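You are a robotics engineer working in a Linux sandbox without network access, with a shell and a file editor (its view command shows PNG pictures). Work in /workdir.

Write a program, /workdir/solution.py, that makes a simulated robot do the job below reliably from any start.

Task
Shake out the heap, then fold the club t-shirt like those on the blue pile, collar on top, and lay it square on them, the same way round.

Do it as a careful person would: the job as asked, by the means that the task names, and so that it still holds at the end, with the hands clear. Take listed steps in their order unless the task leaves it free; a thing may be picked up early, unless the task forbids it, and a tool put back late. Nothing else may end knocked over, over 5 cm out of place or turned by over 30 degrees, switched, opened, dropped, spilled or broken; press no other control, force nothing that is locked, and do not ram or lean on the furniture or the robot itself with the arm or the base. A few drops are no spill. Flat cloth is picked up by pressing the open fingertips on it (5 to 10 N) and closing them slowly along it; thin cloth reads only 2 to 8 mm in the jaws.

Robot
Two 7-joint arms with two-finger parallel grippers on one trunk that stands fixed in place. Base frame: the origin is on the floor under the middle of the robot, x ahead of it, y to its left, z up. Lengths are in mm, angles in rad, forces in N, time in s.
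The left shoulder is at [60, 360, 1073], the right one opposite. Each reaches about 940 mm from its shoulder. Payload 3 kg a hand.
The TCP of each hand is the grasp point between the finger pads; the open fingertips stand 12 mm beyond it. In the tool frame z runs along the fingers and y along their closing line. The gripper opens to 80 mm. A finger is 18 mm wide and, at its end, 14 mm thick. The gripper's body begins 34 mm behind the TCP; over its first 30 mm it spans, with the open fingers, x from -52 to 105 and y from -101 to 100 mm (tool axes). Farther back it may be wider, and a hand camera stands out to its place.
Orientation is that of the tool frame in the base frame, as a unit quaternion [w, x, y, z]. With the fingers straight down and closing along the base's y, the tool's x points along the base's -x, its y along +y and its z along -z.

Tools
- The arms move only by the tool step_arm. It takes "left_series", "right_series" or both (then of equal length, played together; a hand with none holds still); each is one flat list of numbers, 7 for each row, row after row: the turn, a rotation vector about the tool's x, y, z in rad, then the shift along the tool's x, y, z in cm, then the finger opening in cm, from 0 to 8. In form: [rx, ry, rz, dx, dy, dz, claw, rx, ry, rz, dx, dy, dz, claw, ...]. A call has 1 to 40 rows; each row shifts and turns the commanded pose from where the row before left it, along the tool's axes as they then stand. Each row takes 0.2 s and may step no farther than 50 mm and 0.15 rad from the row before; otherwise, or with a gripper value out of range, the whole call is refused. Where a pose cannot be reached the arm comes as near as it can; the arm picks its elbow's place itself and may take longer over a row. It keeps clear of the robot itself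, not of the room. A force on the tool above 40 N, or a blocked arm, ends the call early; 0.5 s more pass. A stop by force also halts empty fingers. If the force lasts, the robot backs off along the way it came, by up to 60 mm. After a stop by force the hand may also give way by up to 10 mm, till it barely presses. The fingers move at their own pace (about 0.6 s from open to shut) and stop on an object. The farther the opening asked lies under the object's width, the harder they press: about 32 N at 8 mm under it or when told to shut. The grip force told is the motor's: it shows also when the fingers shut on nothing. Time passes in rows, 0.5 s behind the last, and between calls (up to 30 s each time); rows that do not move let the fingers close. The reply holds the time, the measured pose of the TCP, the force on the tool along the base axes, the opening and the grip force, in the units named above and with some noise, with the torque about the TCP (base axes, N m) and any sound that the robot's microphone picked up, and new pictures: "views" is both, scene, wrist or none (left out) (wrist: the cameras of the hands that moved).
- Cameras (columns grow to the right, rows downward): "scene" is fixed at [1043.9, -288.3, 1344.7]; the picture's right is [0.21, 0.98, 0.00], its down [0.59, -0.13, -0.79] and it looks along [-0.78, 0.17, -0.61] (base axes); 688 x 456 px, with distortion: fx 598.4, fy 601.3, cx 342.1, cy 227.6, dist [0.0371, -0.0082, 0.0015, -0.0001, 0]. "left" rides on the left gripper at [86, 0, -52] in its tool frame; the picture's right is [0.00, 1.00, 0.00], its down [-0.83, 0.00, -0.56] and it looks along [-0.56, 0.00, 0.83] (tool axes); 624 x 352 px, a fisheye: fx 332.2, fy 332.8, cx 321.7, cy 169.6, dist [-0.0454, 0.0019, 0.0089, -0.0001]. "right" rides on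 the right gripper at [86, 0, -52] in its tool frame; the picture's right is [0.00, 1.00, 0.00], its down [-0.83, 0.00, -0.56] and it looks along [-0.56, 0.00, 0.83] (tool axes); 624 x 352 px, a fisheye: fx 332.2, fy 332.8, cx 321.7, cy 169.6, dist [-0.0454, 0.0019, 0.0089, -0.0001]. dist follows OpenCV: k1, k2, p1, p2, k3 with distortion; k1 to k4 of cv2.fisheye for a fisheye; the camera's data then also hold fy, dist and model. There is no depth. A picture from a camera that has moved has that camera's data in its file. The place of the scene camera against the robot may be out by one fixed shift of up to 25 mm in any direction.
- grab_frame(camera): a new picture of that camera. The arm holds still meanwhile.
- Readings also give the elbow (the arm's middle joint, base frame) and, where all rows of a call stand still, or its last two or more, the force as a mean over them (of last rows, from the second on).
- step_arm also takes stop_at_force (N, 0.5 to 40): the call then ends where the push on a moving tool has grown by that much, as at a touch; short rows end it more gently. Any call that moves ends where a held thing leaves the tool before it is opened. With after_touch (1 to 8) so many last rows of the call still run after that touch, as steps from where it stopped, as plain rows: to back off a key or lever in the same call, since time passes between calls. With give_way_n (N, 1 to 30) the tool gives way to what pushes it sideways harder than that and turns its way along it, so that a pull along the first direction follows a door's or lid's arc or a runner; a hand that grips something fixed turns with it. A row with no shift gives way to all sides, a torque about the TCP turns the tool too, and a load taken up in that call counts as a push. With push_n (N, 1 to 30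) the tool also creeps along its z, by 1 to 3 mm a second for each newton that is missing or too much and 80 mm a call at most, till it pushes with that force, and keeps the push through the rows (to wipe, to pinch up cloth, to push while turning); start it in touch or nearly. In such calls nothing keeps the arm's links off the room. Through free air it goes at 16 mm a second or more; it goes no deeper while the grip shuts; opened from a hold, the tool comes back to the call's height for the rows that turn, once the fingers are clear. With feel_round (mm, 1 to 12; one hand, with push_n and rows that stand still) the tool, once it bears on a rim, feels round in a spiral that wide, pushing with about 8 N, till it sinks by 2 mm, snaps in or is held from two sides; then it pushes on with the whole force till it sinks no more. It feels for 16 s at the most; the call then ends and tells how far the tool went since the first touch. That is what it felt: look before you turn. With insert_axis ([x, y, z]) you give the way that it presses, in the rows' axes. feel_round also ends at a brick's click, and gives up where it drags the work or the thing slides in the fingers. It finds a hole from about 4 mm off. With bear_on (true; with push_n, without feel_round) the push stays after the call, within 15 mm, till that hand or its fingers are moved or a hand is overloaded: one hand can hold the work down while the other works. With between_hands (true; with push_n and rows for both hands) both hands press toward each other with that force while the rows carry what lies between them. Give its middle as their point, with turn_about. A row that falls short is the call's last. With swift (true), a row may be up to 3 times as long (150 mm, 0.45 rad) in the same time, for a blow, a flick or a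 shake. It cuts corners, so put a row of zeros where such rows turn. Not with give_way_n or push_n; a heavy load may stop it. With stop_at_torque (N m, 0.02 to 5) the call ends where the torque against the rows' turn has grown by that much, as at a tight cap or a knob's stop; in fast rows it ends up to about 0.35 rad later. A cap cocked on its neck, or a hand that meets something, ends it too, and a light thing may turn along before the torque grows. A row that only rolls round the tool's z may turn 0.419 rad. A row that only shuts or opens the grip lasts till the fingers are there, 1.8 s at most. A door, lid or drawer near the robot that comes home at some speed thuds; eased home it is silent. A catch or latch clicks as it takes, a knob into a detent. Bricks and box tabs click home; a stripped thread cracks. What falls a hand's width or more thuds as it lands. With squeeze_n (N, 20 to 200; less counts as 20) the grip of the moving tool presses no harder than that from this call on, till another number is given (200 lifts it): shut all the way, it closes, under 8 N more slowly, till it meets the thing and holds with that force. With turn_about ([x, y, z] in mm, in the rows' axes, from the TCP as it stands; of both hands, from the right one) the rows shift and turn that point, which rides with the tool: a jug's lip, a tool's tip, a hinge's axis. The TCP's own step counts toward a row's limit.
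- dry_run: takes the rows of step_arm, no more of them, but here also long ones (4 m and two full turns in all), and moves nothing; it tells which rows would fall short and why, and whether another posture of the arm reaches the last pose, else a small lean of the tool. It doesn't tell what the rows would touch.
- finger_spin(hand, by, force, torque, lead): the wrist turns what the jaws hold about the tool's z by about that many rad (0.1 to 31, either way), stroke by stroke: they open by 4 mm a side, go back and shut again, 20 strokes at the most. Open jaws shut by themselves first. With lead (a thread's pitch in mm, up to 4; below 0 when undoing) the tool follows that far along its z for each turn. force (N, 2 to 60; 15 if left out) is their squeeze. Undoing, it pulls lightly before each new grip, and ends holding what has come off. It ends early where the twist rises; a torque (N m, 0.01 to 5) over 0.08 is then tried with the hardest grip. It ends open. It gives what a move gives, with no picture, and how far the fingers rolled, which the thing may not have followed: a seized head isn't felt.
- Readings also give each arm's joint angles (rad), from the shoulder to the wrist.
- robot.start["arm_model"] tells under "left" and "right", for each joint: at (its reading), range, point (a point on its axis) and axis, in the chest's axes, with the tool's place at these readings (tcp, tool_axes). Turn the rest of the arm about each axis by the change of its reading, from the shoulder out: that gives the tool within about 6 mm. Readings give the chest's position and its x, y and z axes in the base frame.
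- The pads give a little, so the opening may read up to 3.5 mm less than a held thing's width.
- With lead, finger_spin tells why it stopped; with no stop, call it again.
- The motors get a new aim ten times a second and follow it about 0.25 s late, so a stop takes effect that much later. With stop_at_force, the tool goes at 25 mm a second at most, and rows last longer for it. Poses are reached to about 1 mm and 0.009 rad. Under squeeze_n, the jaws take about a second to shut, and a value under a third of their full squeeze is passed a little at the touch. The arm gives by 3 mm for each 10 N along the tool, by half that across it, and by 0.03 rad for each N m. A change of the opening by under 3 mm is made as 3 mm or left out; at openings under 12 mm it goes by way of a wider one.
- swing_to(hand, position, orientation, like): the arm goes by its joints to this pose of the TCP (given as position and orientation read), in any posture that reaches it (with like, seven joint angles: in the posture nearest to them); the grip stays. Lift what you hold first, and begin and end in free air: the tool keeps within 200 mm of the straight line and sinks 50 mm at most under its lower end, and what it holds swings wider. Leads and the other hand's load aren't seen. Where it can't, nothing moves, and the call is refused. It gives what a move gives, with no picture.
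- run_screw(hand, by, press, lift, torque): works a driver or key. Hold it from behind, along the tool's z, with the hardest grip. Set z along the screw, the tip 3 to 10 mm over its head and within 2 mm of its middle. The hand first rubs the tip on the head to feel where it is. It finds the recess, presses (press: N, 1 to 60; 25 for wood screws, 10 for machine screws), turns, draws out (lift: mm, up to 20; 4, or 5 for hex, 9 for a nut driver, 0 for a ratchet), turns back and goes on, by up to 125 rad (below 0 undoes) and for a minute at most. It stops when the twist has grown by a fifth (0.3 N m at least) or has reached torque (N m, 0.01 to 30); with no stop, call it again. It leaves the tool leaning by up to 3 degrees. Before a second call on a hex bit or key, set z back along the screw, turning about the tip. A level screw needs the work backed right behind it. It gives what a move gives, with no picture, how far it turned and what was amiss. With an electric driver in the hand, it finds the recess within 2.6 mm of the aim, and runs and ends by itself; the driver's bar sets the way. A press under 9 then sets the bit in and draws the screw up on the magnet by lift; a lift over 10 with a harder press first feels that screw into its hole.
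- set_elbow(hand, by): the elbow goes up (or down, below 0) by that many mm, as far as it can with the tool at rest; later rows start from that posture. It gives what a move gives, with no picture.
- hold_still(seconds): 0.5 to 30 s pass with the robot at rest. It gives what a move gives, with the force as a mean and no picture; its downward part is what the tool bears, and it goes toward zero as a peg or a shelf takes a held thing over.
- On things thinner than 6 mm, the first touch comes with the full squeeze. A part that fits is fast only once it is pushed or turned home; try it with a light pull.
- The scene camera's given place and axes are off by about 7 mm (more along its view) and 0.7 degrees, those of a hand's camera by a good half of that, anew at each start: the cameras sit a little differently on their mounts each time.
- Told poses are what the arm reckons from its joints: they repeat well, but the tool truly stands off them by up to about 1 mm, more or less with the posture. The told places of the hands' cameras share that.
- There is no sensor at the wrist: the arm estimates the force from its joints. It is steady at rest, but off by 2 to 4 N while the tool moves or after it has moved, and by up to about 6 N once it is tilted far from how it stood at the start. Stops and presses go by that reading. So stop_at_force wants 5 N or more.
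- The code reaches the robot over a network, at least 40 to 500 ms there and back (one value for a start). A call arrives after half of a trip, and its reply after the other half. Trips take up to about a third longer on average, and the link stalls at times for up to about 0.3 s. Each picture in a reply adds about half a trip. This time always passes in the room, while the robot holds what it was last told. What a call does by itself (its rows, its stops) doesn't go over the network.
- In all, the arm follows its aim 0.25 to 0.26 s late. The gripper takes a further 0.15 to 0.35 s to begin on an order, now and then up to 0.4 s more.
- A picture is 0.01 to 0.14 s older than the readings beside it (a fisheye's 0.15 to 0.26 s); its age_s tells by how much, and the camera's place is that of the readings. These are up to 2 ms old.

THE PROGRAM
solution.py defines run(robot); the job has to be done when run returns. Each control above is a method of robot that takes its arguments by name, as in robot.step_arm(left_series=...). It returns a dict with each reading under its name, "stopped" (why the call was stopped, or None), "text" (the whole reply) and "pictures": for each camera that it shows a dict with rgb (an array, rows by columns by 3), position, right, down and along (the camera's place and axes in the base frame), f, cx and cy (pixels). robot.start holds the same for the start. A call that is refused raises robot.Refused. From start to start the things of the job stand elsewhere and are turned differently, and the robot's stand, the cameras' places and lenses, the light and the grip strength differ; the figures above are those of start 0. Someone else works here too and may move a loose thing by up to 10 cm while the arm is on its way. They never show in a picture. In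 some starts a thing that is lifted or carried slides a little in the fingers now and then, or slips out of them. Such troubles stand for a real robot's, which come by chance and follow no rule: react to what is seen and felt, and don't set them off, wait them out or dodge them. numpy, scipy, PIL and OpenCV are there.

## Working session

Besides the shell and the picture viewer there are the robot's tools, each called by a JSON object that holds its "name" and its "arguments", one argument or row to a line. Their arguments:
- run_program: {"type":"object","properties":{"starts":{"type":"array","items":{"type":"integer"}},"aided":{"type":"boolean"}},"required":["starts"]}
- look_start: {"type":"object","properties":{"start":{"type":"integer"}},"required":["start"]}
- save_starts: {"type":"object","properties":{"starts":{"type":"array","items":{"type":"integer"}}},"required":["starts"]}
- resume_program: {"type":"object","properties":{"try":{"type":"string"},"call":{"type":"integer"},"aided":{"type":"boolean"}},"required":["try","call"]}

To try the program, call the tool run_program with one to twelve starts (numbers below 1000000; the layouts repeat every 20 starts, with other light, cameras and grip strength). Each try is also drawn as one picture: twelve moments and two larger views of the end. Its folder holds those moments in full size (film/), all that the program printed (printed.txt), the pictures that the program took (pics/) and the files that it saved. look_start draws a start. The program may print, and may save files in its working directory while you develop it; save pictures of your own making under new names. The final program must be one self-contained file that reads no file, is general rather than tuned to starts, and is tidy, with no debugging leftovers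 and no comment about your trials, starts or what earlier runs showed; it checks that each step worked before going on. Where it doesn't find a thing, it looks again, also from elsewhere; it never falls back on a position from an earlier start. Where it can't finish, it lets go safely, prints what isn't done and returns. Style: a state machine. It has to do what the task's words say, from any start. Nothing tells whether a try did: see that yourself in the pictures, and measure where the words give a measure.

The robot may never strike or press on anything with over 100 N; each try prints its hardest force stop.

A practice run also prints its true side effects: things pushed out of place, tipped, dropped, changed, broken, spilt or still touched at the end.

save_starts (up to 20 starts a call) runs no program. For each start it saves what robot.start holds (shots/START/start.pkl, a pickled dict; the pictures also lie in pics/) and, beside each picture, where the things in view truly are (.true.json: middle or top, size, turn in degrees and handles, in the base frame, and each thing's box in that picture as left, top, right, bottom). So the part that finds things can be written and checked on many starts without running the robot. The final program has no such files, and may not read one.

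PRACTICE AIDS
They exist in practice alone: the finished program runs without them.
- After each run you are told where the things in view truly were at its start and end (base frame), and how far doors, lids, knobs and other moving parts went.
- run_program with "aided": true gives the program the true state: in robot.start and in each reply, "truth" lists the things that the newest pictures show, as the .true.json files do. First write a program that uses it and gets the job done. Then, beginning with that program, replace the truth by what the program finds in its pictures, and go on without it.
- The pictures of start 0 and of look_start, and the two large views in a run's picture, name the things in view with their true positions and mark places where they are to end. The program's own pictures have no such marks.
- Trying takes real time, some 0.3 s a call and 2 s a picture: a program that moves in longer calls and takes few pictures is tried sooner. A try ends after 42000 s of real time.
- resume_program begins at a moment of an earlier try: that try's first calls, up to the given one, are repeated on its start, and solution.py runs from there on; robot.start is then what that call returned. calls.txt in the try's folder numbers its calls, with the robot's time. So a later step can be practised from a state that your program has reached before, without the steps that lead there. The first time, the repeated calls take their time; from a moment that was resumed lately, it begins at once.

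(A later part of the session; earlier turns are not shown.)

{"name": "run_program", "arguments": {
  "starts": [20,22,26,28,29,30,35,38],
  "aided": true
}}

```text
start 20: the program ran to its end; ended at 76 s after 19 calls; force stops 0; side effects: none; picture: runs/016_start20/film.png
truly, at the start (base frame, mm): club t-shirt middle [621.0, -220.0, 775.0], its own corners (two of the hem, then the upper outer ends) [[702.0, -225.0, 742.0], [626.0, -243.0, 741.0], [604.0, -122.0, 741.0], [682.0, -293.0, 743.0]], the middle of its top edge [530.0, -167.0, 741.0], 17% lying open; parts box middle [452.0, -683.0, 1012.0], turned -177.0 degrees; parts box middle [461.0, -677.0, 972.0], turned -177.0 degrees; parts box middle [462.0, -685.0, 1060.0], turned -174.0 degrees; folded club t-shirt middle [639.0, 104.0, 786.0], turned -105.0 degrees; folded club t-shirt middle [637.0, 106.0, 765.0], turned -108.0 degrees; parts box middle [689.0, -678.0, 1002.0], turned -179.0 degrees; parts box middle [682.0, -683.0, 967.0], turned -180.0 degrees; shirt board middle [636.0, 106.0, 747.0], turned -106.0 degrees
truly, at the end (base frame, mm): club t-shirt middle [621.0, -220.0, 775.0], its own corners (two of the hem, then the upper outer ends) [[702.0, -225.0, 742.0], [626.0, -243.0, 741.0], [604.0, -122.0, 741.0], [682.0, -293.0, 743.0]], the middle of its top edge [530.0, -167.0, 741.0], 17% lying open; folded club t-shirt middle [633.0, 120.0, 786.0], turned -103.0 degrees
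  swing left [ 0.4   0.03 -0.02  1.65  0.07  1.64  0.38]
  board [636. 107. -16.] []
  swing left [-0.04 -0.06  0.27  1.74  0.06  1.65  0.22]
  board [650. 239.  10.] []
  board [624. 391.  10.] []
== clear_table -> shake_out t25 r68
goal [624. 360. -18.] home [636. 107. -16.]
  board [621. 424.   3.] []
  board [619. 354.  -9.] []
  board [584. 131.  -8.] []
  board [629. 121. -15.] []
  check return_pile True [6, 14, 1] (35, 35, 25)
== return_pile -> None t76 r185

start 22: the program ran to its end; ended at 48 s after 13 calls; force stops 0; side effects: none; picture: runs/016_start22/film.png
truly, at the start (base frame, mm): club t-shirt middle [621.0, -220.0, 775.0], its own corners (two of the hem, then the upper outer ends) [[702.0, -225.0, 742.0], [626.0, -243.0, 741.0], [604.0, -122.0, 741.0], [682.0, -293.0, 743.0]], the middle of its top edge [530.0, -167.0, 741.0], 17% lying open; parts box middle [452.0, -683.0, 1012.0], turned -177.0 degrees; parts box middle [462.0, -685.0, 1060.0], turned -174.0 degrees; parts box middle [461.0, -677.0, 972.0], turned -177.0 degrees; folded club t-shirt middle [602.0, 203.0, 786.0], turned -88.0 degrees; folded club t-shirt middle [599.0, 207.0, 765.0], turned -90.0 degrees; shirt board middle [599.0, 204.0, 747.0], turned -89.0 degrees; parts box middle [685.0, -681.0, 1050.0], turned -178.0 degrees; parts box middle [689.0, -678.0, 1002.0], turned -179.0 degrees; parts box middle [682.0, -683.0, 967.0], turned -180.0 degrees
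truly, at the end (base frame, mm): club t-shirt middle [621.0, -220.0, 775.0], its own corners (two of the hem, then the upper outer ends) [[702.0, -225.0, 742.0], [626.0, -243.0, 741.0], [604.0, -122.0, 741.0], [682.0, -293.0, 743.0]], the middle of its top edge [530.0, -167.0, 741.0], 17% lying open; folded club t-shirt middle [602.0, 214.0, 786.0], turned -88.0 degrees
  swing left [ 0.44  0.03 -0.07  1.64  0.08  1.65  0.37]
  board [597. 212.   1.] []
  swing left [-0.33 -0.24  0.23  1.93  0.03  1.64 -0.11]
  board [593. 397.   1.] []
== clear_table -> shake_out t16 r43
goal [593. 320.   0.] home [597. 212.   1.]
  board [595. 337.   1.] []
  board [596. 223.   0.] []
  check return_pile True [1, 11, 1] (35, 35, 25)
== return_pile -> None t48 r116

start 26: the program ran to its end; ended at 53 s after 15 calls; force stops 0; side effects: none; picture: runs/016_start26/film.png
truly, at the start (base frame, mm): club t-shirt middle [639.0, -200.0, 775.0], its own corners (two of the hem, then the upper outer ends) [[558.0, -195.0, 742.0], [634.0, -177.0, 741.0], [656.0, -298.0, 741.0], [578.0, -127.0, 743.0]], the middle of its top edge [730.0, -253.0, 741.0], 17% lying open; folded club t-shirt middle [637.0, 82.0, 786.0], turned -75.0 degrees; folded club t-shirt middle [635.0, 92.0, 765.0], turned -77.0 degrees; shirt board middle [634.0, 83.0, 747.0], turned -76.0 degrees; parts box middle [462.0, -685.0, 1060.0], turned -174.0 degrees; parts box middle [452.0, -683.0, 1012.0], turned -177.0 degrees; parts box middle [461.0, -677.0, 972.0], turned -177.0 degrees; parts box middle [685.0, -681.0, 1050.0], turned -178.0 degrees; parts box middle [697.0, -682.0, 1110.0], turned -178.0 degrees; parts box middle [689.0, -678.0, 1002.0], turned -179.0 degrees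; parts box middle [682.0, -683.0, 967.0], turned -180.0 degrees
truly, at the end (base frame, mm): club t-shirt middle [639.0, -199.0, 775.0], its own corners (two of the hem, then the upper outer ends) [[558.0, -195.0, 742.0], [634.0, -177.0, 741.0], [656.0, -298.0, 741.0], [578.0, -127.0, 743.0]], the middle of its top edge [730.0, -253.0, 741.0], 17% lying open; folded club t-shirt middle [633.0, 94.0, 786.0], turned -75.0 degrees
  swing left [ 0.38  0.04 -0.    1.63  0.07  1.66  0.38]
  board [631.  82.  14.] []
  swing left [-0.34 -0.2   0.22  1.89  0.02  1.63 -0.12]
  swing right [ 0.12 -0.14  0.2   1.83  0.08  1.63  0.31]
  board [609. 392.  -6.] []
== clear_table -> shake_out t19 r87
goal [609. 320.   0.] home [631.  82.  14.]
  board [607. 322.  -1.] []
  swing left [0.13 0.09 0.37 1.57 0.05 1.66 0.5 ]
  board [625.  92.  14.] []
  check return_pile True [6, 10, 1] (35, 35, 25)
== return_pile -> None t53 r162

start 28: the program ran to its end; ended at 57 s after 15 calls; force stops 0; side effects: none; picture: runs/016_start28/film.png
truly, at the start (base frame, mm): club t-shirt middle [621.0, -220.0, 775.0], its own corners (two of the hem, then the upper outer ends) [[702.0, -225.0, 742.0], [626.0, -243.0, 741.0], [604.0, -122.0, 741.0], [682.0, -293.0, 743.0]], the middle of its top edge [530.0, -167.0, 741.0], 17% lying open; folded club t-shirt middle [681.0, 197.0, 786.0], turned -98.0 degrees; folded club t-shirt middle [678.0, 194.0, 765.0], turned -100.0 degrees; shirt board middle [678.0, 199.0, 747.0], turned -99.0 degrees; parts box middle [458.0, -678.0, 1120.0], turned 178.0 degrees; parts box middle [462.0, -685.0, 1060.0], turned -174.0 degrees; parts box middle [452.0, -683.0, 1012.0], turned -177.0 degrees; parts box middle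 [461.0, -677.0, 972.0], turned -177.0 degrees; parts box middle [685.0, -681.0, 1050.0], turned -178.0 degrees; parts box middle [697.0, -682.0, 1110.0], turned -178.0 degrees; parts box middle [689.0, -678.0, 1002.0], turned -179.0 degrees; parts box middle [682.0, -683.0, 967.0], turned -180.0 degrees
truly, at the end (base frame, mm): club t-shirt middle [621.0, -220.0, 775.0], its own corners (two of the hem, then the upper outer ends) [[702.0, -225.0, 742.0], [626.0, -243.0, 741.0], [604.0, -122.0, 741.0], [682.0, -293.0, 743.0]], the middle of its top edge [530.0, -167.0, 741.0], 17% lying open; folded club t-shirt middle [666.0, 205.0, 786.0], turned -88.0 degrees
  swing left [0.34 0.03 0.04 1.64 0.07 1.65 0.37]
  board [680. 202.  -8.] []
  swing left [-0.27 -0.04  0.3   1.72  0.02  1.66  0.03]
  board [671. 354.  23.] []
  board [655. 400.  12.] []
== clear_table -> shake_out t25 r59
goal [655. 335.  -6.] home [680. 202.  -8.]
  board [664. 328.   1.] []
  board [669. 207.   1.] []
  check return_pile True [11, 5, 10] (35, 35, 25)
== return_pile -> None t56 r130

start 29: the program ran to its end; ended at 83 s after 19 calls; force stops 0; side effects: none; picture: runs/016_start29/film.png
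truly, at the start (base frame, mm): club t-shirt middle [639.0, -200.0, 775.0], its own corners (two of the hem, then the upper outer ends) [[558.0, -195.0, 742.0], [634.0, -177.0, 741.0], [656.0, -298.0, 741.0], [578.0, -127.0, 743.0]], the middle of its top edge [730.0, -253.0, 741.0], 17% lying open; parts box middle [458.0, -678.0, 1120.0], turned 178.0 degrees; parts box middle [462.0, -685.0, 1060.0], turned -174.0 degrees; parts box middle [452.0, -683.0, 1012.0], turned -177.0 degrees; parts box middle [461.0, -677.0, 972.0], turned -177.0 degrees; folded club t-shirt middle [651.0, 133.0, 786.0], turned -113.0 degrees; folded club t-shirt middle [650.0, 141.0, 765.0], turned -116.0 degrees; shirt board middle [649.0, 135.0, 747.0], turned -115.0 degrees; parts box middle [685.0, -681.0, 1050.0], turned -178.0 degrees; parts box middle [697.0, -682.0, 1110.0], turned -178.0 degrees; parts box middle [689.0, -678.0, 1002.0], turned -179.0 degrees; parts box middle [682.0, -683.0, 967.0], turned -180.0 degrees
truly, at the end (base frame, mm): club t-shirt middle [639.0, -200.0, 775.0], its own corners (two of the hem, then the upper outer ends) [[558.0, -195.0, 742.0], [634.0, -177.0, 741.0], [656.0, -298.0, 741.0], [578.0, -127.0, 743.0]], the middle of its top edge [730.0, -253.0, 741.0], 17% lying open; folded club t-shirt middle [666.0, 142.0, 786.0], turned -103.0 degrees
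  board [654. 130. -25.] []
  board [663. 327.  16.] []
  board [650. 386.   7.] []
== clear_table -> shake_out t23 r61
goal [650. 365. -21.] home [654. 130. -25.]
  board [647. 415.   0.] []
  board [647. 361.  -6.] []
  board [665. 356. -10.] []
  board [630. 145.  -7.] []
  board [669. 140. -15.] []
  check return_pile True [15, 10, 10] (35, 35, 25)
== return_pile -> None t83 r204

start 30: the program ran to its end; ended at 54 s after 15 calls; force stops 0; side effects: none; picture: runs/016_start30/film.png
truly, at the start (base frame, mm): club t-shirt middle [639.0, -200.0, 775.0], its own corners (two of the hem, then the upper outer ends) [[558.0, -195.0, 742.0], [634.0, -177.0, 741.0], [656.0, -298.0, 741.0], [578.0, -127.0, 743.0]], the middle of its top edge [730.0, -253.0, 741.0], 17% lying open; parts box middle [458.0, -678.0, 1120.0], turned 178.0 degrees; parts box middle [462.0, -685.0, 1060.0], turned -174.0 degrees; parts box middle [452.0, -683.0, 1012.0], turned -177.0 degrees; parts box middle [455.0, -681.0, 1172.0], turned 180.0 degrees; parts box middle [461.0, -677.0, 972.0], turned -177.0 degrees; parts box middle [685.0, -681.0, 1050.0], turned -178.0 degrees; parts box middle [689.0, -678.0, 1002.0], turned -179.0 degrees; parts box middle [682.0, -683.0, 967.0], turned -180.0 degrees; folded club t-shirt middle [682.0, 128.0, 786.0], turned -64.0 degrees; folded club t-shirt middle [679.0, 131.0, 765.0], turned -66.0 degrees; shirt board middle [679.0, 128.0, 747.0], turned -65.0 degrees
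truly, at the end (base frame, mm): club t-shirt middle [639.0, -200.0, 775.0], its own corners (two of the hem, then the upper outer ends) [[558.0, -195.0, 742.0], [634.0, -177.0, 741.0], [656.0, -298.0, 741.0], [578.0, -127.0, 743.0]], the middle of its top edge [730.0, -253.0, 741.0], 17% lying open; folded club t-shirt middle [664.0, 134.0, 786.0], turned -59.0 degrees
  swing left [ 0.45  0.03 -0.07  1.64  0.07  1.65  0.37]
  board [674. 125.  25.] []
  swing left [-0.31 -0.24  0.19  1.93  0.03  1.63 -0.12]
  swing right [ 0.06 -0.14  0.26  1.83  0.09  1.63  0.31]
  board [598. 394.   6.] []
== clear_table -> shake_out t19 r50
goal [598. 320.   0.] home [674. 125.  25.]
  board [602. 330.   2.] []
  swing left [0.13 0.14 0.3  1.5  0.04 1.68 0.44]
  board [656. 131.  29.] []
  check return_pile True [18, 6, 5] (35, 35, 25)
== return_pile -> None t54 r130

start 35: the program ran to its end; ended at 51 s after 14 calls; force stops 0; side effects: none; picture: runs/016_start35/film.png
truly, at the start (base frame, mm): club t-shirt middle [621.0, -220.0, 775.0], its own corners (two of the hem, then the upper outer ends) [[702.0, -225.0, 742.0], [626.0, -243.0, 741.0], [604.0, -122.0, 741.0], [682.0, -293.0, 743.0]], the middle of its top edge [530.0, -167.0, 741.0], 17% lying open; folded club t-shirt middle [637.0, 87.0, 786.0], turned -93.0 degrees; parts box middle [452.0, -683.0, 1012.0], turned -177.0 degrees; parts box middle [461.0, -677.0, 972.0], turned -177.0 degrees; parts box middle [685.0, -681.0, 1050.0], turned -178.0 degrees; folded club t-shirt middle [635.0, 87.0, 765.0], turned -96.0 degrees; parts box middle [697.0, -682.0, 1110.0], turned -178.0 degrees; parts box middle [689.0, -678.0, 1002.0], turned -179.0 degrees; shirt board middle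 [635.0, 88.0, 747.0], turned -95.0 degrees; parts box middle [682.0, -683.0, 967.0], turned -180.0 degrees
truly, at the end (base frame, mm): club t-shirt middle [621.0, -220.0, 775.0], its own corners (two of the hem, then the upper outer ends) [[702.0, -225.0, 742.0], [626.0, -243.0, 741.0], [604.0, -122.0, 741.0], [682.0, -293.0, 743.0]], the middle of its top edge [530.0, -167.0, 741.0], 17% lying open; folded club t-shirt middle [645.0, 96.0, 786.0], turned -84.0 degrees
  swing left [ 0.41  0.03 -0.04  1.64  0.07  1.65  0.38]
  board [641.  93.  -5.] []
  swing left [-0.34 -0.17  0.24  1.86  0.02  1.63 -0.1 ]
  board [621. 393.  14.] []
== clear_table -> shake_out t17 r42
goal [621. 335.  -6.] home [641.  93.  -5.]
  board [626. 344.   4.] []
  swing left [0.18 0.13 0.31 1.51 0.05 1.67 0.5 ]
  board [648. 101.   4.] []
  check return_pile True [7, 8, 9] (35, 35, 25)
== return_pile -> None t51 r122

start 38: the program ran to its end; ended at 50 s after 13 calls; force stops 0; side effects: none; picture: runs/016_start38/film.png
truly, at the start (base frame, mm): club t-shirt middle [621.0, -220.0, 775.0], its own corners (two of the hem, then the upper outer ends) [[702.0, -225.0, 742.0], [626.0, -243.0, 741.0], [604.0, -122.0, 741.0], [682.0, -293.0, 743.0]], the middle of its top edge [530.0, -167.0, 741.0], 17% lying open; parts box middle [458.0, -678.0, 1120.0], turned 178.0 degrees; parts box middle [462.0, -685.0, 1060.0], turned -174.0 degrees; parts box middle [452.0, -683.0, 1012.0], turned -177.0 degrees; parts box middle [461.0, -677.0, 972.0], turned -177.0 degrees; folded club t-shirt middle [648.0, 224.0, 786.0], turned -76.0 degrees; folded club t-shirt middle [647.0, 234.0, 765.0], turned -79.0 degrees; shirt board middle [645.0, 225.0,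 747.0], turned -77.0 degrees; parts box middle [685.0, -681.0, 1050.0], turned -178.0 degrees; parts box middle [689.0, -678.0, 1002.0], turned -179.0 degrees; parts box middle [682.0, -683.0, 967.0], turned -180.0 degrees
truly, at the end (base frame, mm): club t-shirt middle [621.0, -220.0, 775.0], its own corners (two of the hem, then the upper outer ends) [[702.0, -225.0, 742.0], [626.0, -243.0, 741.0], [604.0, -122.0, 741.0], [682.0, -293.0, 743.0]], the middle of its top edge [530.0, -167.0, 741.0], 17% lying open; folded club t-shirt middle [641.0, 225.0, 786.0], turned -74.0 degrees
  swing left [0.36 0.03 0.02 1.64 0.07 1.66 0.38]
  board [645. 225.  12.] []
  swing left [-0.31 -0.15  0.21  1.84  0.01  1.64 -0.11]
  board [624. 394.   1.] []
== clear_table -> shake_out t16 r43
goal [624. 320.   0.] home [645. 225.  12.]
  board [624. 328.   1.] []
  board [637. 225.  14.] []
  check return_pile True [8, 0, 2] (35, 35, 25)
== return_pile -> None t50 r121
```

```bash
cd /workdir; ls; wc -l core.py; cat tools/build.sh; cat tools/tail.py
```

```text
batch
core.py
dev.py
f1.txt
f2.txt
fruns
lab
meter.txt
pics
runs
shots
sim
solution.py
start0
tools
view
1158 core.py
#!/bin/bash
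cd /workdir; cat core.py tools/tail.py $@ > dev.py


# ================================================================ practice only
import sys as _sys, time as _time
_T0 = _time.time(); _LIMIT = int(__import__('os').environ.get('LIM', 300))
_play = Arms.play
def _noisy_play(self, views=None, **options):
    want = {h: self.pose[h][0] for h in HANDS if self.rows[h]}; n = max(map(len, self.rows.values())); t = self.reply['t']
    real = not hasattr(self.robot, 'pile_boxes')
    ok = _play(self, views or ('both' if real and _noisy_play.t0 else None), **options); L = self.reply
    f = _sys._getframe(1); name = f.f_code.co_name if f.f_code.co_name != 'carry' else f.f_back.f_code.co_name
    _noisy_play.calls += (n + 39) // 40
    if n: print(f" #{_noisy_play.calls} {name[:9]} n{n} {L['t']:.0f}+{L['t'] - t - n * .2:.1f}", *[f"{h[0]}{np.round(L[h + '_position']).astype(int).tolist()}e{norm(V(*L[h + '_position']) - want[h]):.0f} g{L[h + '_finger_gap']:.1f} q{L[h + '_joint angles'][2]:.1f},{L[h + '_joint angles'][4]:.1f},{L[h + '_joint angles'][5]:.1f}".replace(', ', ',') for h in want], (L['stopped'] or '')[8:70],
                *[l[:170] for l in L['text'].split('\n') if 'out of reach' in l or 'meet' in l])
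    if L['t'] > _LIMIT + _noisy_play.t0: raise SystemError('practice limit')
    return ok
_noisy_play.calls = 0; _noisy_play.t0 = 0
Arms.play = _noisy_play
def _r(e): return str([np.round(x).astype(int).tolist() if isinstance(x, (float, np.floating, np.ndarray)) else {k[0]: np.round(v).astype(int).tolist() for k, v in x.items()} if isinstance(x, dict) else x for x in e]).replace(' ', '').replace("'", '')
def _trace(cls, name):
    f = getattr(cls, name)
    def g(self, *a, **k):
        if name in ('fold_first_side',): _noisy_play.t0 = int(__import__('os').environ.get('LIM', 150))
        r = f(self, *a, **k); L = self.arms.reply if cls is Job else None
        if name == 'locate': print('  fit', np.round(r), 'up' if self.face_up else 'down', 'share', round(self.share, 2))
        elif name == 'holds': r = sorted(r, key=lambda h: h.cost); print('  holds', *[_r(h[:4]) for h in r[:4]], r and _r([r[0].places]))
        elif name == 'see_pile': print('  board', np.round(self.board), [(t['centre'][:2], round(t['yaw'] + 90)) for t in L.get('truth') or [] if t['name'] == 'shirt board'])
        elif name == 'see_shirt':
            for t in L.get('truth') or []:
                if t['name'] == 'club t-shirt' and 'own_corners' in t: print('  own', str(np.array(t['own_corners'] + [t['neck']], int).tolist()).replace(' ', ''), t.get('lies_open'))
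        else: print('==', name, '->', r and r.__name__, f"t{L['t']:.0f} r{_time.time() - _T0:.0f}")
        return r
    g.__name__ = name; setattr(cls, name, g)
_trace(Shirt, 'locate'); _trace(Shirt, 'holds')
_within = within
def within(errors, limits):
    r = _within(errors, limits); name = _sys._getframe(1).f_code.co_name; print('  check', name, r, np.round(errors).astype(int).tolist(), limits)
    return r if name in ('lies_open', 'return_pile') else _within(errors, (9 if name == 'check_result' else 1.5) * V(*limits))
_swing = Arms.swing
def _noisy_swing(self, hand, p, R, joints):
    _swing(self, hand, p, R, joints); _noisy_play.calls += 1; print('  swing', hand, np.round(self.reply[hand + '_joint angles'], 2))
Arms.swing = _noisy_swing
for _n in 'see_pile see_shirt clear_table shake_out begin_again hang_from_tip stretch_ends spread fold_first_side fold_other_side bring_pile lay_on_pile check_result take_back return_pile'.split(): _trace(Job, _n)
```

```bash
cd /workdir; sed -n 1,420p core.py
```

```text
"""Shakes out a t-shirt, folds it like those on the pile and lays it on them.

The pile's board is slid aside to free the table. The shirt is hung from its lowest corners, then
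shaken and laid out by pairs of corners until it lies open, crosswise and face up. Lifted on the
line of one side fold, it folds there by its own weight and is laid face down. The other side is
folded over. The strip is lifted by its shoulders and laid on the pile in two halves, collar on
top. The board is slid back.
Lengths are in mm, angles in degrees.
"""
from collections import namedtuple
from itertools import product

import cv2
import numpy as np
from scipy.ndimage import map_coordinates
from scipy.optimize import least_squares
from scipy.spatial.transform import Rotation

HANDS = ('left', 'right')
SIDE = {'left': 1, 'right': -1}
OTHER = {'left': 'right', 'right': 'left'}
SHOULDER = {h: np.array([60., 360. * SIDE[h], 1073.]) for h in HANDS}
DOWN = np.diag([-1., 1., -1.])          # fingers straight down, closing along y
CAMERA = np.array([86., 0., -52.])      # a hand's camera in its tool frame
WRIST_NEAREST, WRIST_FARTHEST = 350, 690
WRIST_ROOM = 244                        # least distance between the two wrists
PINCH_REACH = 826
ELBOW_TURN = 0.3                        # third joint, in rad: elbows a little inward, off the shelves
ONE_CORNER = 5.6                        # a thicker hold has more than one corner in it
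TIME_LIMIT = 1300                       # seconds

TABLE, BOARD_TOP, PILE_TOP = 740., 755., 796.
TABLE_NEAR, TABLE_RIGHT, TABLE_LEFT = 420., -520., 730.
BOARD_SIZE, FOLDED_SIZE = (300., 260.), (244., 215.)
BOARD_ASIDE = (580., 400., 0.)
LAMP_ZONE = (625., 470.)                # the fingers keep out of the table's far left part
LAY_REACH = 805
LAY_Y = -110.                           # where the shirt is hung and trailed out
STRIP_Y = -160.                         # where it is folded
FOLD = 109.                             # from the shirt's middle line to a side fold
HEM_FOLD = FOLD - 21                    # the hem end is folded narrower, to lie hidden
BEND = 16.                              # a fold comes to lie this far short of the pinched line

# Half of the shirt's outline: (from the hem towards the collar, from the middle line).
HEM, ARMPIT, CUFF, SLEEVE, SEAM, NECK, NAPE = (np.array(p, float) for p in (
    (0, 166), (285, 167), (277, 206), (364, 263), (437, 152), (482, 56), (467, 0)))
CREST = 460.                            # how far up the shirt a side fold ends
OPEN_HALF = np.array([HEM, ARMPIT, CUFF, SLEEVE, SEAM, NECK, NAPE])
FOLDED_HALF = np.array([(0, HEM_FOLD), (CREST, FOLD), NECK, NAPE])
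COLLAR = np.array([(465, 90), NECK, NAPE, NECK * (1, -1), (465, -90)])
OPEN_AREA = 184000.
EMBLEM = np.array([319., 0.])

# What is held together with a hem corner: the part, 1 if it is on the same side of the shirt, how
# far the shirt then hangs down, and costs of laying it away from the robot and towards it.
PARTNERS = (('sleeve', 1, 480, (0, 35)), ('shoulder', 1, 400, (55, 10)), ('hem', -1, 460, (45, 200)))
Hold = namedtuple('Hold', 'cost part away hem_hand depth places')

CELL = 2.
GX, GY = np.meshgrid(np.arange(300, 1100, CELL), np.arange(-620, 820, CELL), indexing='ij')
GRID = np.stack([GX, GY], -1)
ON_TABLE = (GX > TABLE_NEAR - 25) & (GY > TABLE_RIGHT) & (GY < TABLE_LEFT)


class Lost(Exception):
    """A move went wrong, or the cloth is not in a hand that should hold it."""


class Stuck(Exception):
    """The job cannot go on."""


# ---------------------------------------------------------------- geometry

def V(*values):
    return np.array(values, float)


def norm(v):
    return np.linalg.norm(v, axis=-1)


def unit(v):
    return np.asarray(v, float) / (norm(v) + 1e-9)


def at(p, z):
    return V(p[0], p[1], z)


def heading(v):
    return np.degrees(np.arctan2(v[1], v[0]))


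def towards(angle):
    return V(np.cos(np.radians(angle)), np.sin(np.radians(angle)))


def wrap(angle, middle=0., period=360.):
    return (angle - middle + period / 2) % period - period / 2 + middle


def turn(axis, angle):
    return cv2.Rodrigues(V(*axis) * np.radians(angle))[0]


def rotvec(R):
    return Rotation.from_matrix(R).as_rotvec()


def turned(angle, vectors):
    return np.asarray(vectors, float) @ turn([0, 0, 1], angle)[:2, :2].T


def to_table(pose, points):
    """Points given in the frame of pose = (x, y, heading), as places on the table."""
    return pose[:2] + turned(pose[2], points)


def to_local(pose, points):
    return turned(-pose[2], points - pose[:2])


def rectangle(size):
    return np.array([(1, 1), (-1, 1), (-1, -1), (1, -1)]) * V(*size) / 2


def within(errors, limits):
    return all(np.abs(errors) < limits)


def outline(left, right):
    return np.vstack([left, right[-2::-1] * [1, -1]])


# ---------------------------------------------------------------- arms

def tool(yaw, pitch=0.):
    """Fingers down, turned by yaw; with pitch above 0 they lean away from the camera's side."""
    return turn([0, 0, 1], yaw) @ turn([0, -1, 0], pitch) @ DOWN


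def tipped(R, way, angle):
    """The tool R with its fingers leaning farther along a level way."""
    return turn([way[1], -way[0], 0], angle) @ R


def wrist(p, R):
    return p - 207 * R[:, 2]


def radial(hand, p):
    return unit(p[:2] - SHOULDER[hand][:2])


def stretch(hand, p):
    return norm(p[:2] - SHOULDER[hand][:2])


def too_far(hand, p, R):
    arm = wrist(p, R) - SHOULDER[hand]
    along = arm @ R[:, 2]
    return np.hypot(along, norm(arm - along * R[:, 2]) - 88) > WRIST_FARTHEST


def lean(hand, p, R):
    """The tool R, leaning to or from the shoulder no more than the arm's reach demands."""
    for _ in range(45):
        if too_far(hand, p, R):
            R = tipped(R, radial(hand, p), 2)
        elif norm(wrist(p, R) - SHOULDER[hand]) < WRIST_NEAREST:
            R = tipped(R, radial(hand, p), -2)
        else:
            break
    return R


def postures(places, yaws, tilt=np.eye(3)):
    """The tools for hands at places: upright or tilted, as far as their reach and each other allow.
    The hand that is nearer to its shoulder gives way, the more so where the other arm passes over it."""
    tools = {h: lean(h, p, tilt @ tool(yaws[h])) for h, p in places.items()}
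    if len(places) == 2:
        inward = {h: unit((places[OTHER[h]] - places[h])[:2]) for h in HANDS}
        ahead = {h: inward[h] @ radial(h, places[h]) for h in HANDS}
        ease = {h: max(ahead[h], 0.01) for h in HANDS}
        room = WRIST_ROOM + 28 * min(*ahead.values(), 0) ** 4
        for _ in range(40):
            if norm(np.subtract(*(wrist(places[h], tools[h]) for h in HANDS))) > room:
                break
            tools = {h: tipped(tools[h], inward[h], ease[h] / sum(ease.values())) for h in HANDS}
    return tools


def easy_yaw(hand, p):
    """The yaw from which the hand can turn about 150 degrees either way."""
    return heading(radial(hand, p)) - 46


class Arms:
    """Collects rows for both hands and plays them with step_arm."""

    def __init__(self, robot):
        self.robot, self.reply = robot, robot.start
        self.pose = {h: self.measured(h) for h in HANDS}
        self.yaw = {h: self.yaw_of(h) for h in HANDS}
        self.gap = {h: 80. for h in HANDS}
        self.rows = {h: [] for h in HANDS}

    def measured(self, hand):
        w, x, y, z = self.reply[hand + '_orientation']
        return V(*self.reply[hand + '_position']), Rotation.from_quat([x, y, z, w]).as_matrix()

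    def yaw_of(self, hand):
        p, R = self.pose[hand]
        return wrap(heading(R[:, 1]) - 90, easy_yaw(hand, p))

    def pos(self, hand):
        return self.pose[hand][0].copy()

    def span(self):
        return self.pos('left') - self.pos('right')

    def thickness(self, hand):
        return self.reply[hand + '_finger_gap']

    def holds(self, hand):
        return self.gap[hand] == 0 and 0.9 < self.thickness(hand) < 32

    def row(self, hand, p, R):
        p0, R0 = self.pose[hand]
        self.rows[hand].append([*rotvec(R0.T @ R), *(R0.T @ (p - p0) / 10), self.gap[hand] / 10])
        self.pose[hand] = p, R

    def wait(self, hands, rows=0):
        """The hands stand still until all collected rows have run, and for some rows more."""
        end = max(map(len, self.rows.values())) + rows
        for h in hands:
            while len(self.rows[h]) < end:
                self.row(h, *self.pose[h])

    def grip(self, hands, gap):
        self.wait(hands)
        self.gap.update({h: gap for h in hands})
        self.wait(hands, 1)

    def lines(self, goals, yaws, tools):
        """For each hand, seven poses on the straight way to its goal."""
        shares = np.linspace(0, 1, 7)
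        places = {h: np.linspace(self.pos(h), V(*goal), 7) for h, goal in goals.items()}
        leans = [postures({h: places[h][k] for h in goals},
                          {h: self.yaw[h] + share * (yaws[h] - self.yaw[h]) for h in goals})
                 for k, share in enumerate(shares)]
        lines = {}
        for h in goals:
            first = rotvec(self.pose[h][1] @ leans[0][h].T)
            last = rotvec(tools[h] @ leans[-1][h].T) if h in tools else np.zeros(3)
            extra = Rotation.from_rotvec(np.linspace(first, last, 7))
            lines[h] = places[h], extra * Rotation.from_matrix([pair[h] for pair in leans])
        return lines

    def move(self, goals, yaws=(), tools=(), step=49., rows=1):
        """Straight moves of the hands in goals, which start and arrive together."""
        self.wait(goals)
        yaws = {**self.yaw, **dict(yaws)}
        lines = self.lines(goals, yaws, tools)
        turns = {h: (Rs[:-1].inv() * Rs[1:]).as_rotvec() for h, (_, Rs) in lines.items()}
        costs = [np.maximum(norm(np.diff(lines[h][0], axis=0)) / step, norm(turns[h]) / 0.145) for h in goals]
        total = np.r_[0, np.cumsum(np.max(costs, axis=0) + 1e-9)]
        rows = max(rows, int(np.ceil(total[-1] - 1e-6)))
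        for s in np.interp(np.linspace(0, total[-1], rows + 1)[1:], total, np.arange(7)):
            k = min(int(s), 5)
            for h, (places, Rs) in lines.items():
                R = Rs[k] * Rotation.from_rotvec(turns[h][k] * (s - k))
                self.row(h, places[k] + (places[k + 1] - places[k]) * (s - k), R.as_matrix())
        self.yaw = yaws

    def to(self, hand, p, yaw=None, R=None, **options):
        self.move({hand: p}, {} if yaw is None else {hand: yaw}, {} if R is None else {hand: R}, **options)

    def shift(self, hands, by, **options):
        self.move({h: self.pos(h) + by for h in hands}, tools={h: self.pose[h][1] for h in hands}, **options)

    def travel(self, goals, yaws, tools):
        """Moves empty hands. Where they start or end close together, they pass side by side."""
        for places, turned in (({h: self.pos(h) for h in goals}, self.yaw), (goals, yaws)):
            if len(goals) == 2 and norm(places['left'] - places['right']) < 255:
                apart = 260 - (places['left'] - places['right'])[1]
                self.move({h: p + (0, SIDE[h] * apart / 2, 70) for h, p in places.items()}, turned)
        self.move(goals, yaws, tools)

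    def swing(self, hand, p, R, joints):
        x, y, z, w = Rotation.from_matrix(R).as_quat()
        try:
            self.reply = self.robot.swing_to(hand=hand, position=p.tolist(), orientation=[w, x, y, z], like=[*joints])
        except self.robot.Refused:
            return
        self.pose[hand] = self.measured(hand)
        self.yaw[hand] = self.yaw_of(hand)

    def unwind(self, hand, p, R):
        """Puts right the posture of an arm raised to p, for its elbow creeps sideways and its
        wrist may turn over. Tells whether the hand was at p before."""
        joints = V(*self.reply[hand + '_joint angles'])
        there, creep = norm(self.measured(hand)[0] - p) < 25, joints[2] - ELBOW_TURN
        if abs(joints[4]) > 1.8 or not there:
            azimuth = np.radians(-SIDE[hand] * heading(radial(hand, p)))
            self.swing(hand, p, R, (azimuth - ELBOW_TURN, 0., ELBOW_TURN, 1.7, 0., 1.65, azimuth))
        elif abs(creep) > 0.23:
            self.swing(hand, p, R, joints + creep * V(1, 0, -1, 0, 0, 0, 0))
        return there

    def play(self, views=None, **options):
        """Sends the collected rows; tells whether they all ran as planned."""
        moved = [h for h in HANDS if self.rows[h]]
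        self.wait(moved)
        rows, self.rows = self.rows, {h: [] for h in HANDS}
        count, ran = max(map(len, rows.values())), True
        for i in range(0, count, 40):
            series = {h + '_series': np.ravel(rows[h][i:i + 40]).tolist() for h in moved}
            if views and i + 40 >= count:
                series['views'] = views
            self.reply = self.robot.step_arm(**series, **options)
            if self.reply['stopped'] or 'meet the other arm' in self.reply['text']:
                ran = False
                break
        for h in moved:
            (p, R), (true_p, true_R) = self.pose[h], self.measured(h)
            off, askew = norm(true_p - p), norm(rotvec(true_R.T @ R)) > 0.015
            ran = ran and off < 60
            self.pose[h] = true_p if not ran or off > 6 else p, true_R if askew else R
            if askew:
                self.yaw[h] = self.yaw_of(h)
        return ran


# ---------------------------------------------------------------- vision

def project(camera, points):
    """Pixel coordinates of points in a hand's fisheye picture."""
    d = points - V(*camera['position'])
    x, y, z = (d @ V(*camera[axis]) for axis in ('right', 'down', 'along'))
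    r = np.hypot(x, y) + 1e-9
    angle = np.arctan2(r, z)
    scale = angle * np.polyval([*camera['dist'][3::-1], 1], angle ** 2) / r
    u, v = camera['f'] * x * scale + camera['cx'], camera['fy'] * y * scale + camera['cy']
    return (np.where(angle < 1.25, c, -1e4).astype(np.float32) for c in (u, v))


class PlanView:
    """What the hand cameras show on a level plane at height z, as masks over GRID. If the
    board's pose is given, what the pile on it hides is left out."""

    def __init__(self, cameras, z, board=None):
        views, votes = 0, 0
        for camera in cameras:
            u, v = project(camera, np.dstack([GX, GY, np.full_like(GX, z)]))
            rows, columns = camera['rgb'].shape[:2]
            aside = np.abs(u - camera['cx'])
            fingers = (v > 228) & (aside > 80) & (aside < 160 + 0.9 * (v - 228))
            seen = (u > 1) & (u < columns - 2) & (v > 1) & (v < rows - 2) & ~fingers & ON_TABLE
            if board is not None:
                foot, eye = to_table(board, rectangle(V(*FOLDED_SIZE) + 36)), V(*camera['position'])
                top = eye[:2] + (foot - eye[:2]) * (eye[2] - z) / (eye[2] - PILE_TOP)
                seen &= ~paint(cv2.convexHull(np.float32([*foot, *top]))[:, 0])
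            picture = cv2.GaussianBlur(camera['rgb'], (0, 0), 0.7)
            r, g, b = cv2.split(cv2.remap(picture, u, v, cv2.INTER_LINEAR).astype(np.float32))
            blueness = (b - r) / (b + r + 12)
            blueness -= np.percentile(blueness[seen], 35) if seen.any() else 0
            votes = votes + seen * np.array([blueness > 0.40, blueness > 0.17, blueness < -0.06])
            views = views + seen
        self.seen = views > 0
        self.blue, self.covered = (votes[:2] == views) & self.seen
        self.yellow = votes[2] > 0


def morph(mask, operation, size):
    return cv2.morphologyEx(mask.astype(np.uint8), operation, np.ones((size, size))) > 0


def largest(mask):
    """The largest connected part of a mask, with its holes filled."""
    mask = morph(morph(mask, cv2.MORPH_CLOSE, 3), cv2.MORPH_OPEN, 3).astype(np.uint8)
    contours = cv2.findContours(mask, cv2.RETR_EXTERNAL, cv2.CHAIN_APPROX_NONE)[0]
    return cv2.drawContours(np.zeros_like(mask), sorted(contours, key=cv2.contourArea)[-1:], -1, 1, -1) > 0


def paint(polygon):
    cells = (polygon - GRID[0, 0])[:, ::-1] / CELL
    return cv2.fillPoly(np.zeros(GX.shape, np.uint8), [np.int32(np.round(cells))], 1) > 0


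def area(mask):
    return mask.sum() * CELL ** 2


def along_edges(polygon, spacing=6.):
    return np.vstack([np.linspace(p, q, int(norm(q - p) / spacing) + 1, endpoint=False)
                      for p, q in zip(polygon, np.roll(polygon, -1, 0))])


def edge_distance(mask):
    """A function giving the distance of table places from the mask's edge, below 0 inside."""
    outside, inside = (cv2.distanceTransform(m.astype(np.uint8), cv2.DIST_L2, 5) for m in (~mask, mask))
    field = cv2.GaussianBlur(CELL * np.clip(outside - inside, -500, 500), (0, 0), 1).astype(float)
    return lambda p: map_coordinates(field, ((p - GRID[0, 0]) / CELL).T, order=1, mode='nearest')


def fit_outline(polygon, mask, headings):
    """The pose (x, y, heading) in which the polygon best matches the mask."""
    coarse, half, shrink = 4 * CELL, 48, 4
    small = cv2.resize(mask.astype(np.float32), None, fx=1 / shrink, fy=1 / shrink, interpolation=cv2.INTER_AREA)
    small, middle, best = np.pad(small, half), polygon.mean(0), (-np.inf, None)
    for angle in headings:
        corners = to_table(V(0, 0, angle), polygon - middle)
        inside = np.zeros((2 * half + 1,) * 2, np.float32)
        cv2.fillPoly(inside, [np.int32(np.round(corners[:, ::-1] / coarse + half))], 1)
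        weights = 2 * inside - cv2.dilate(inside, np.ones((11, 11)))
        _, score, _, (column, row) = cv2.minMaxLoc(cv2.matchTemplate(small, weights, cv2.TM_CCORR))
        if score > best[0]:
            place = GRID[0, 0] + coarse * V(row, column) + (coarse - CELL) / 2
```

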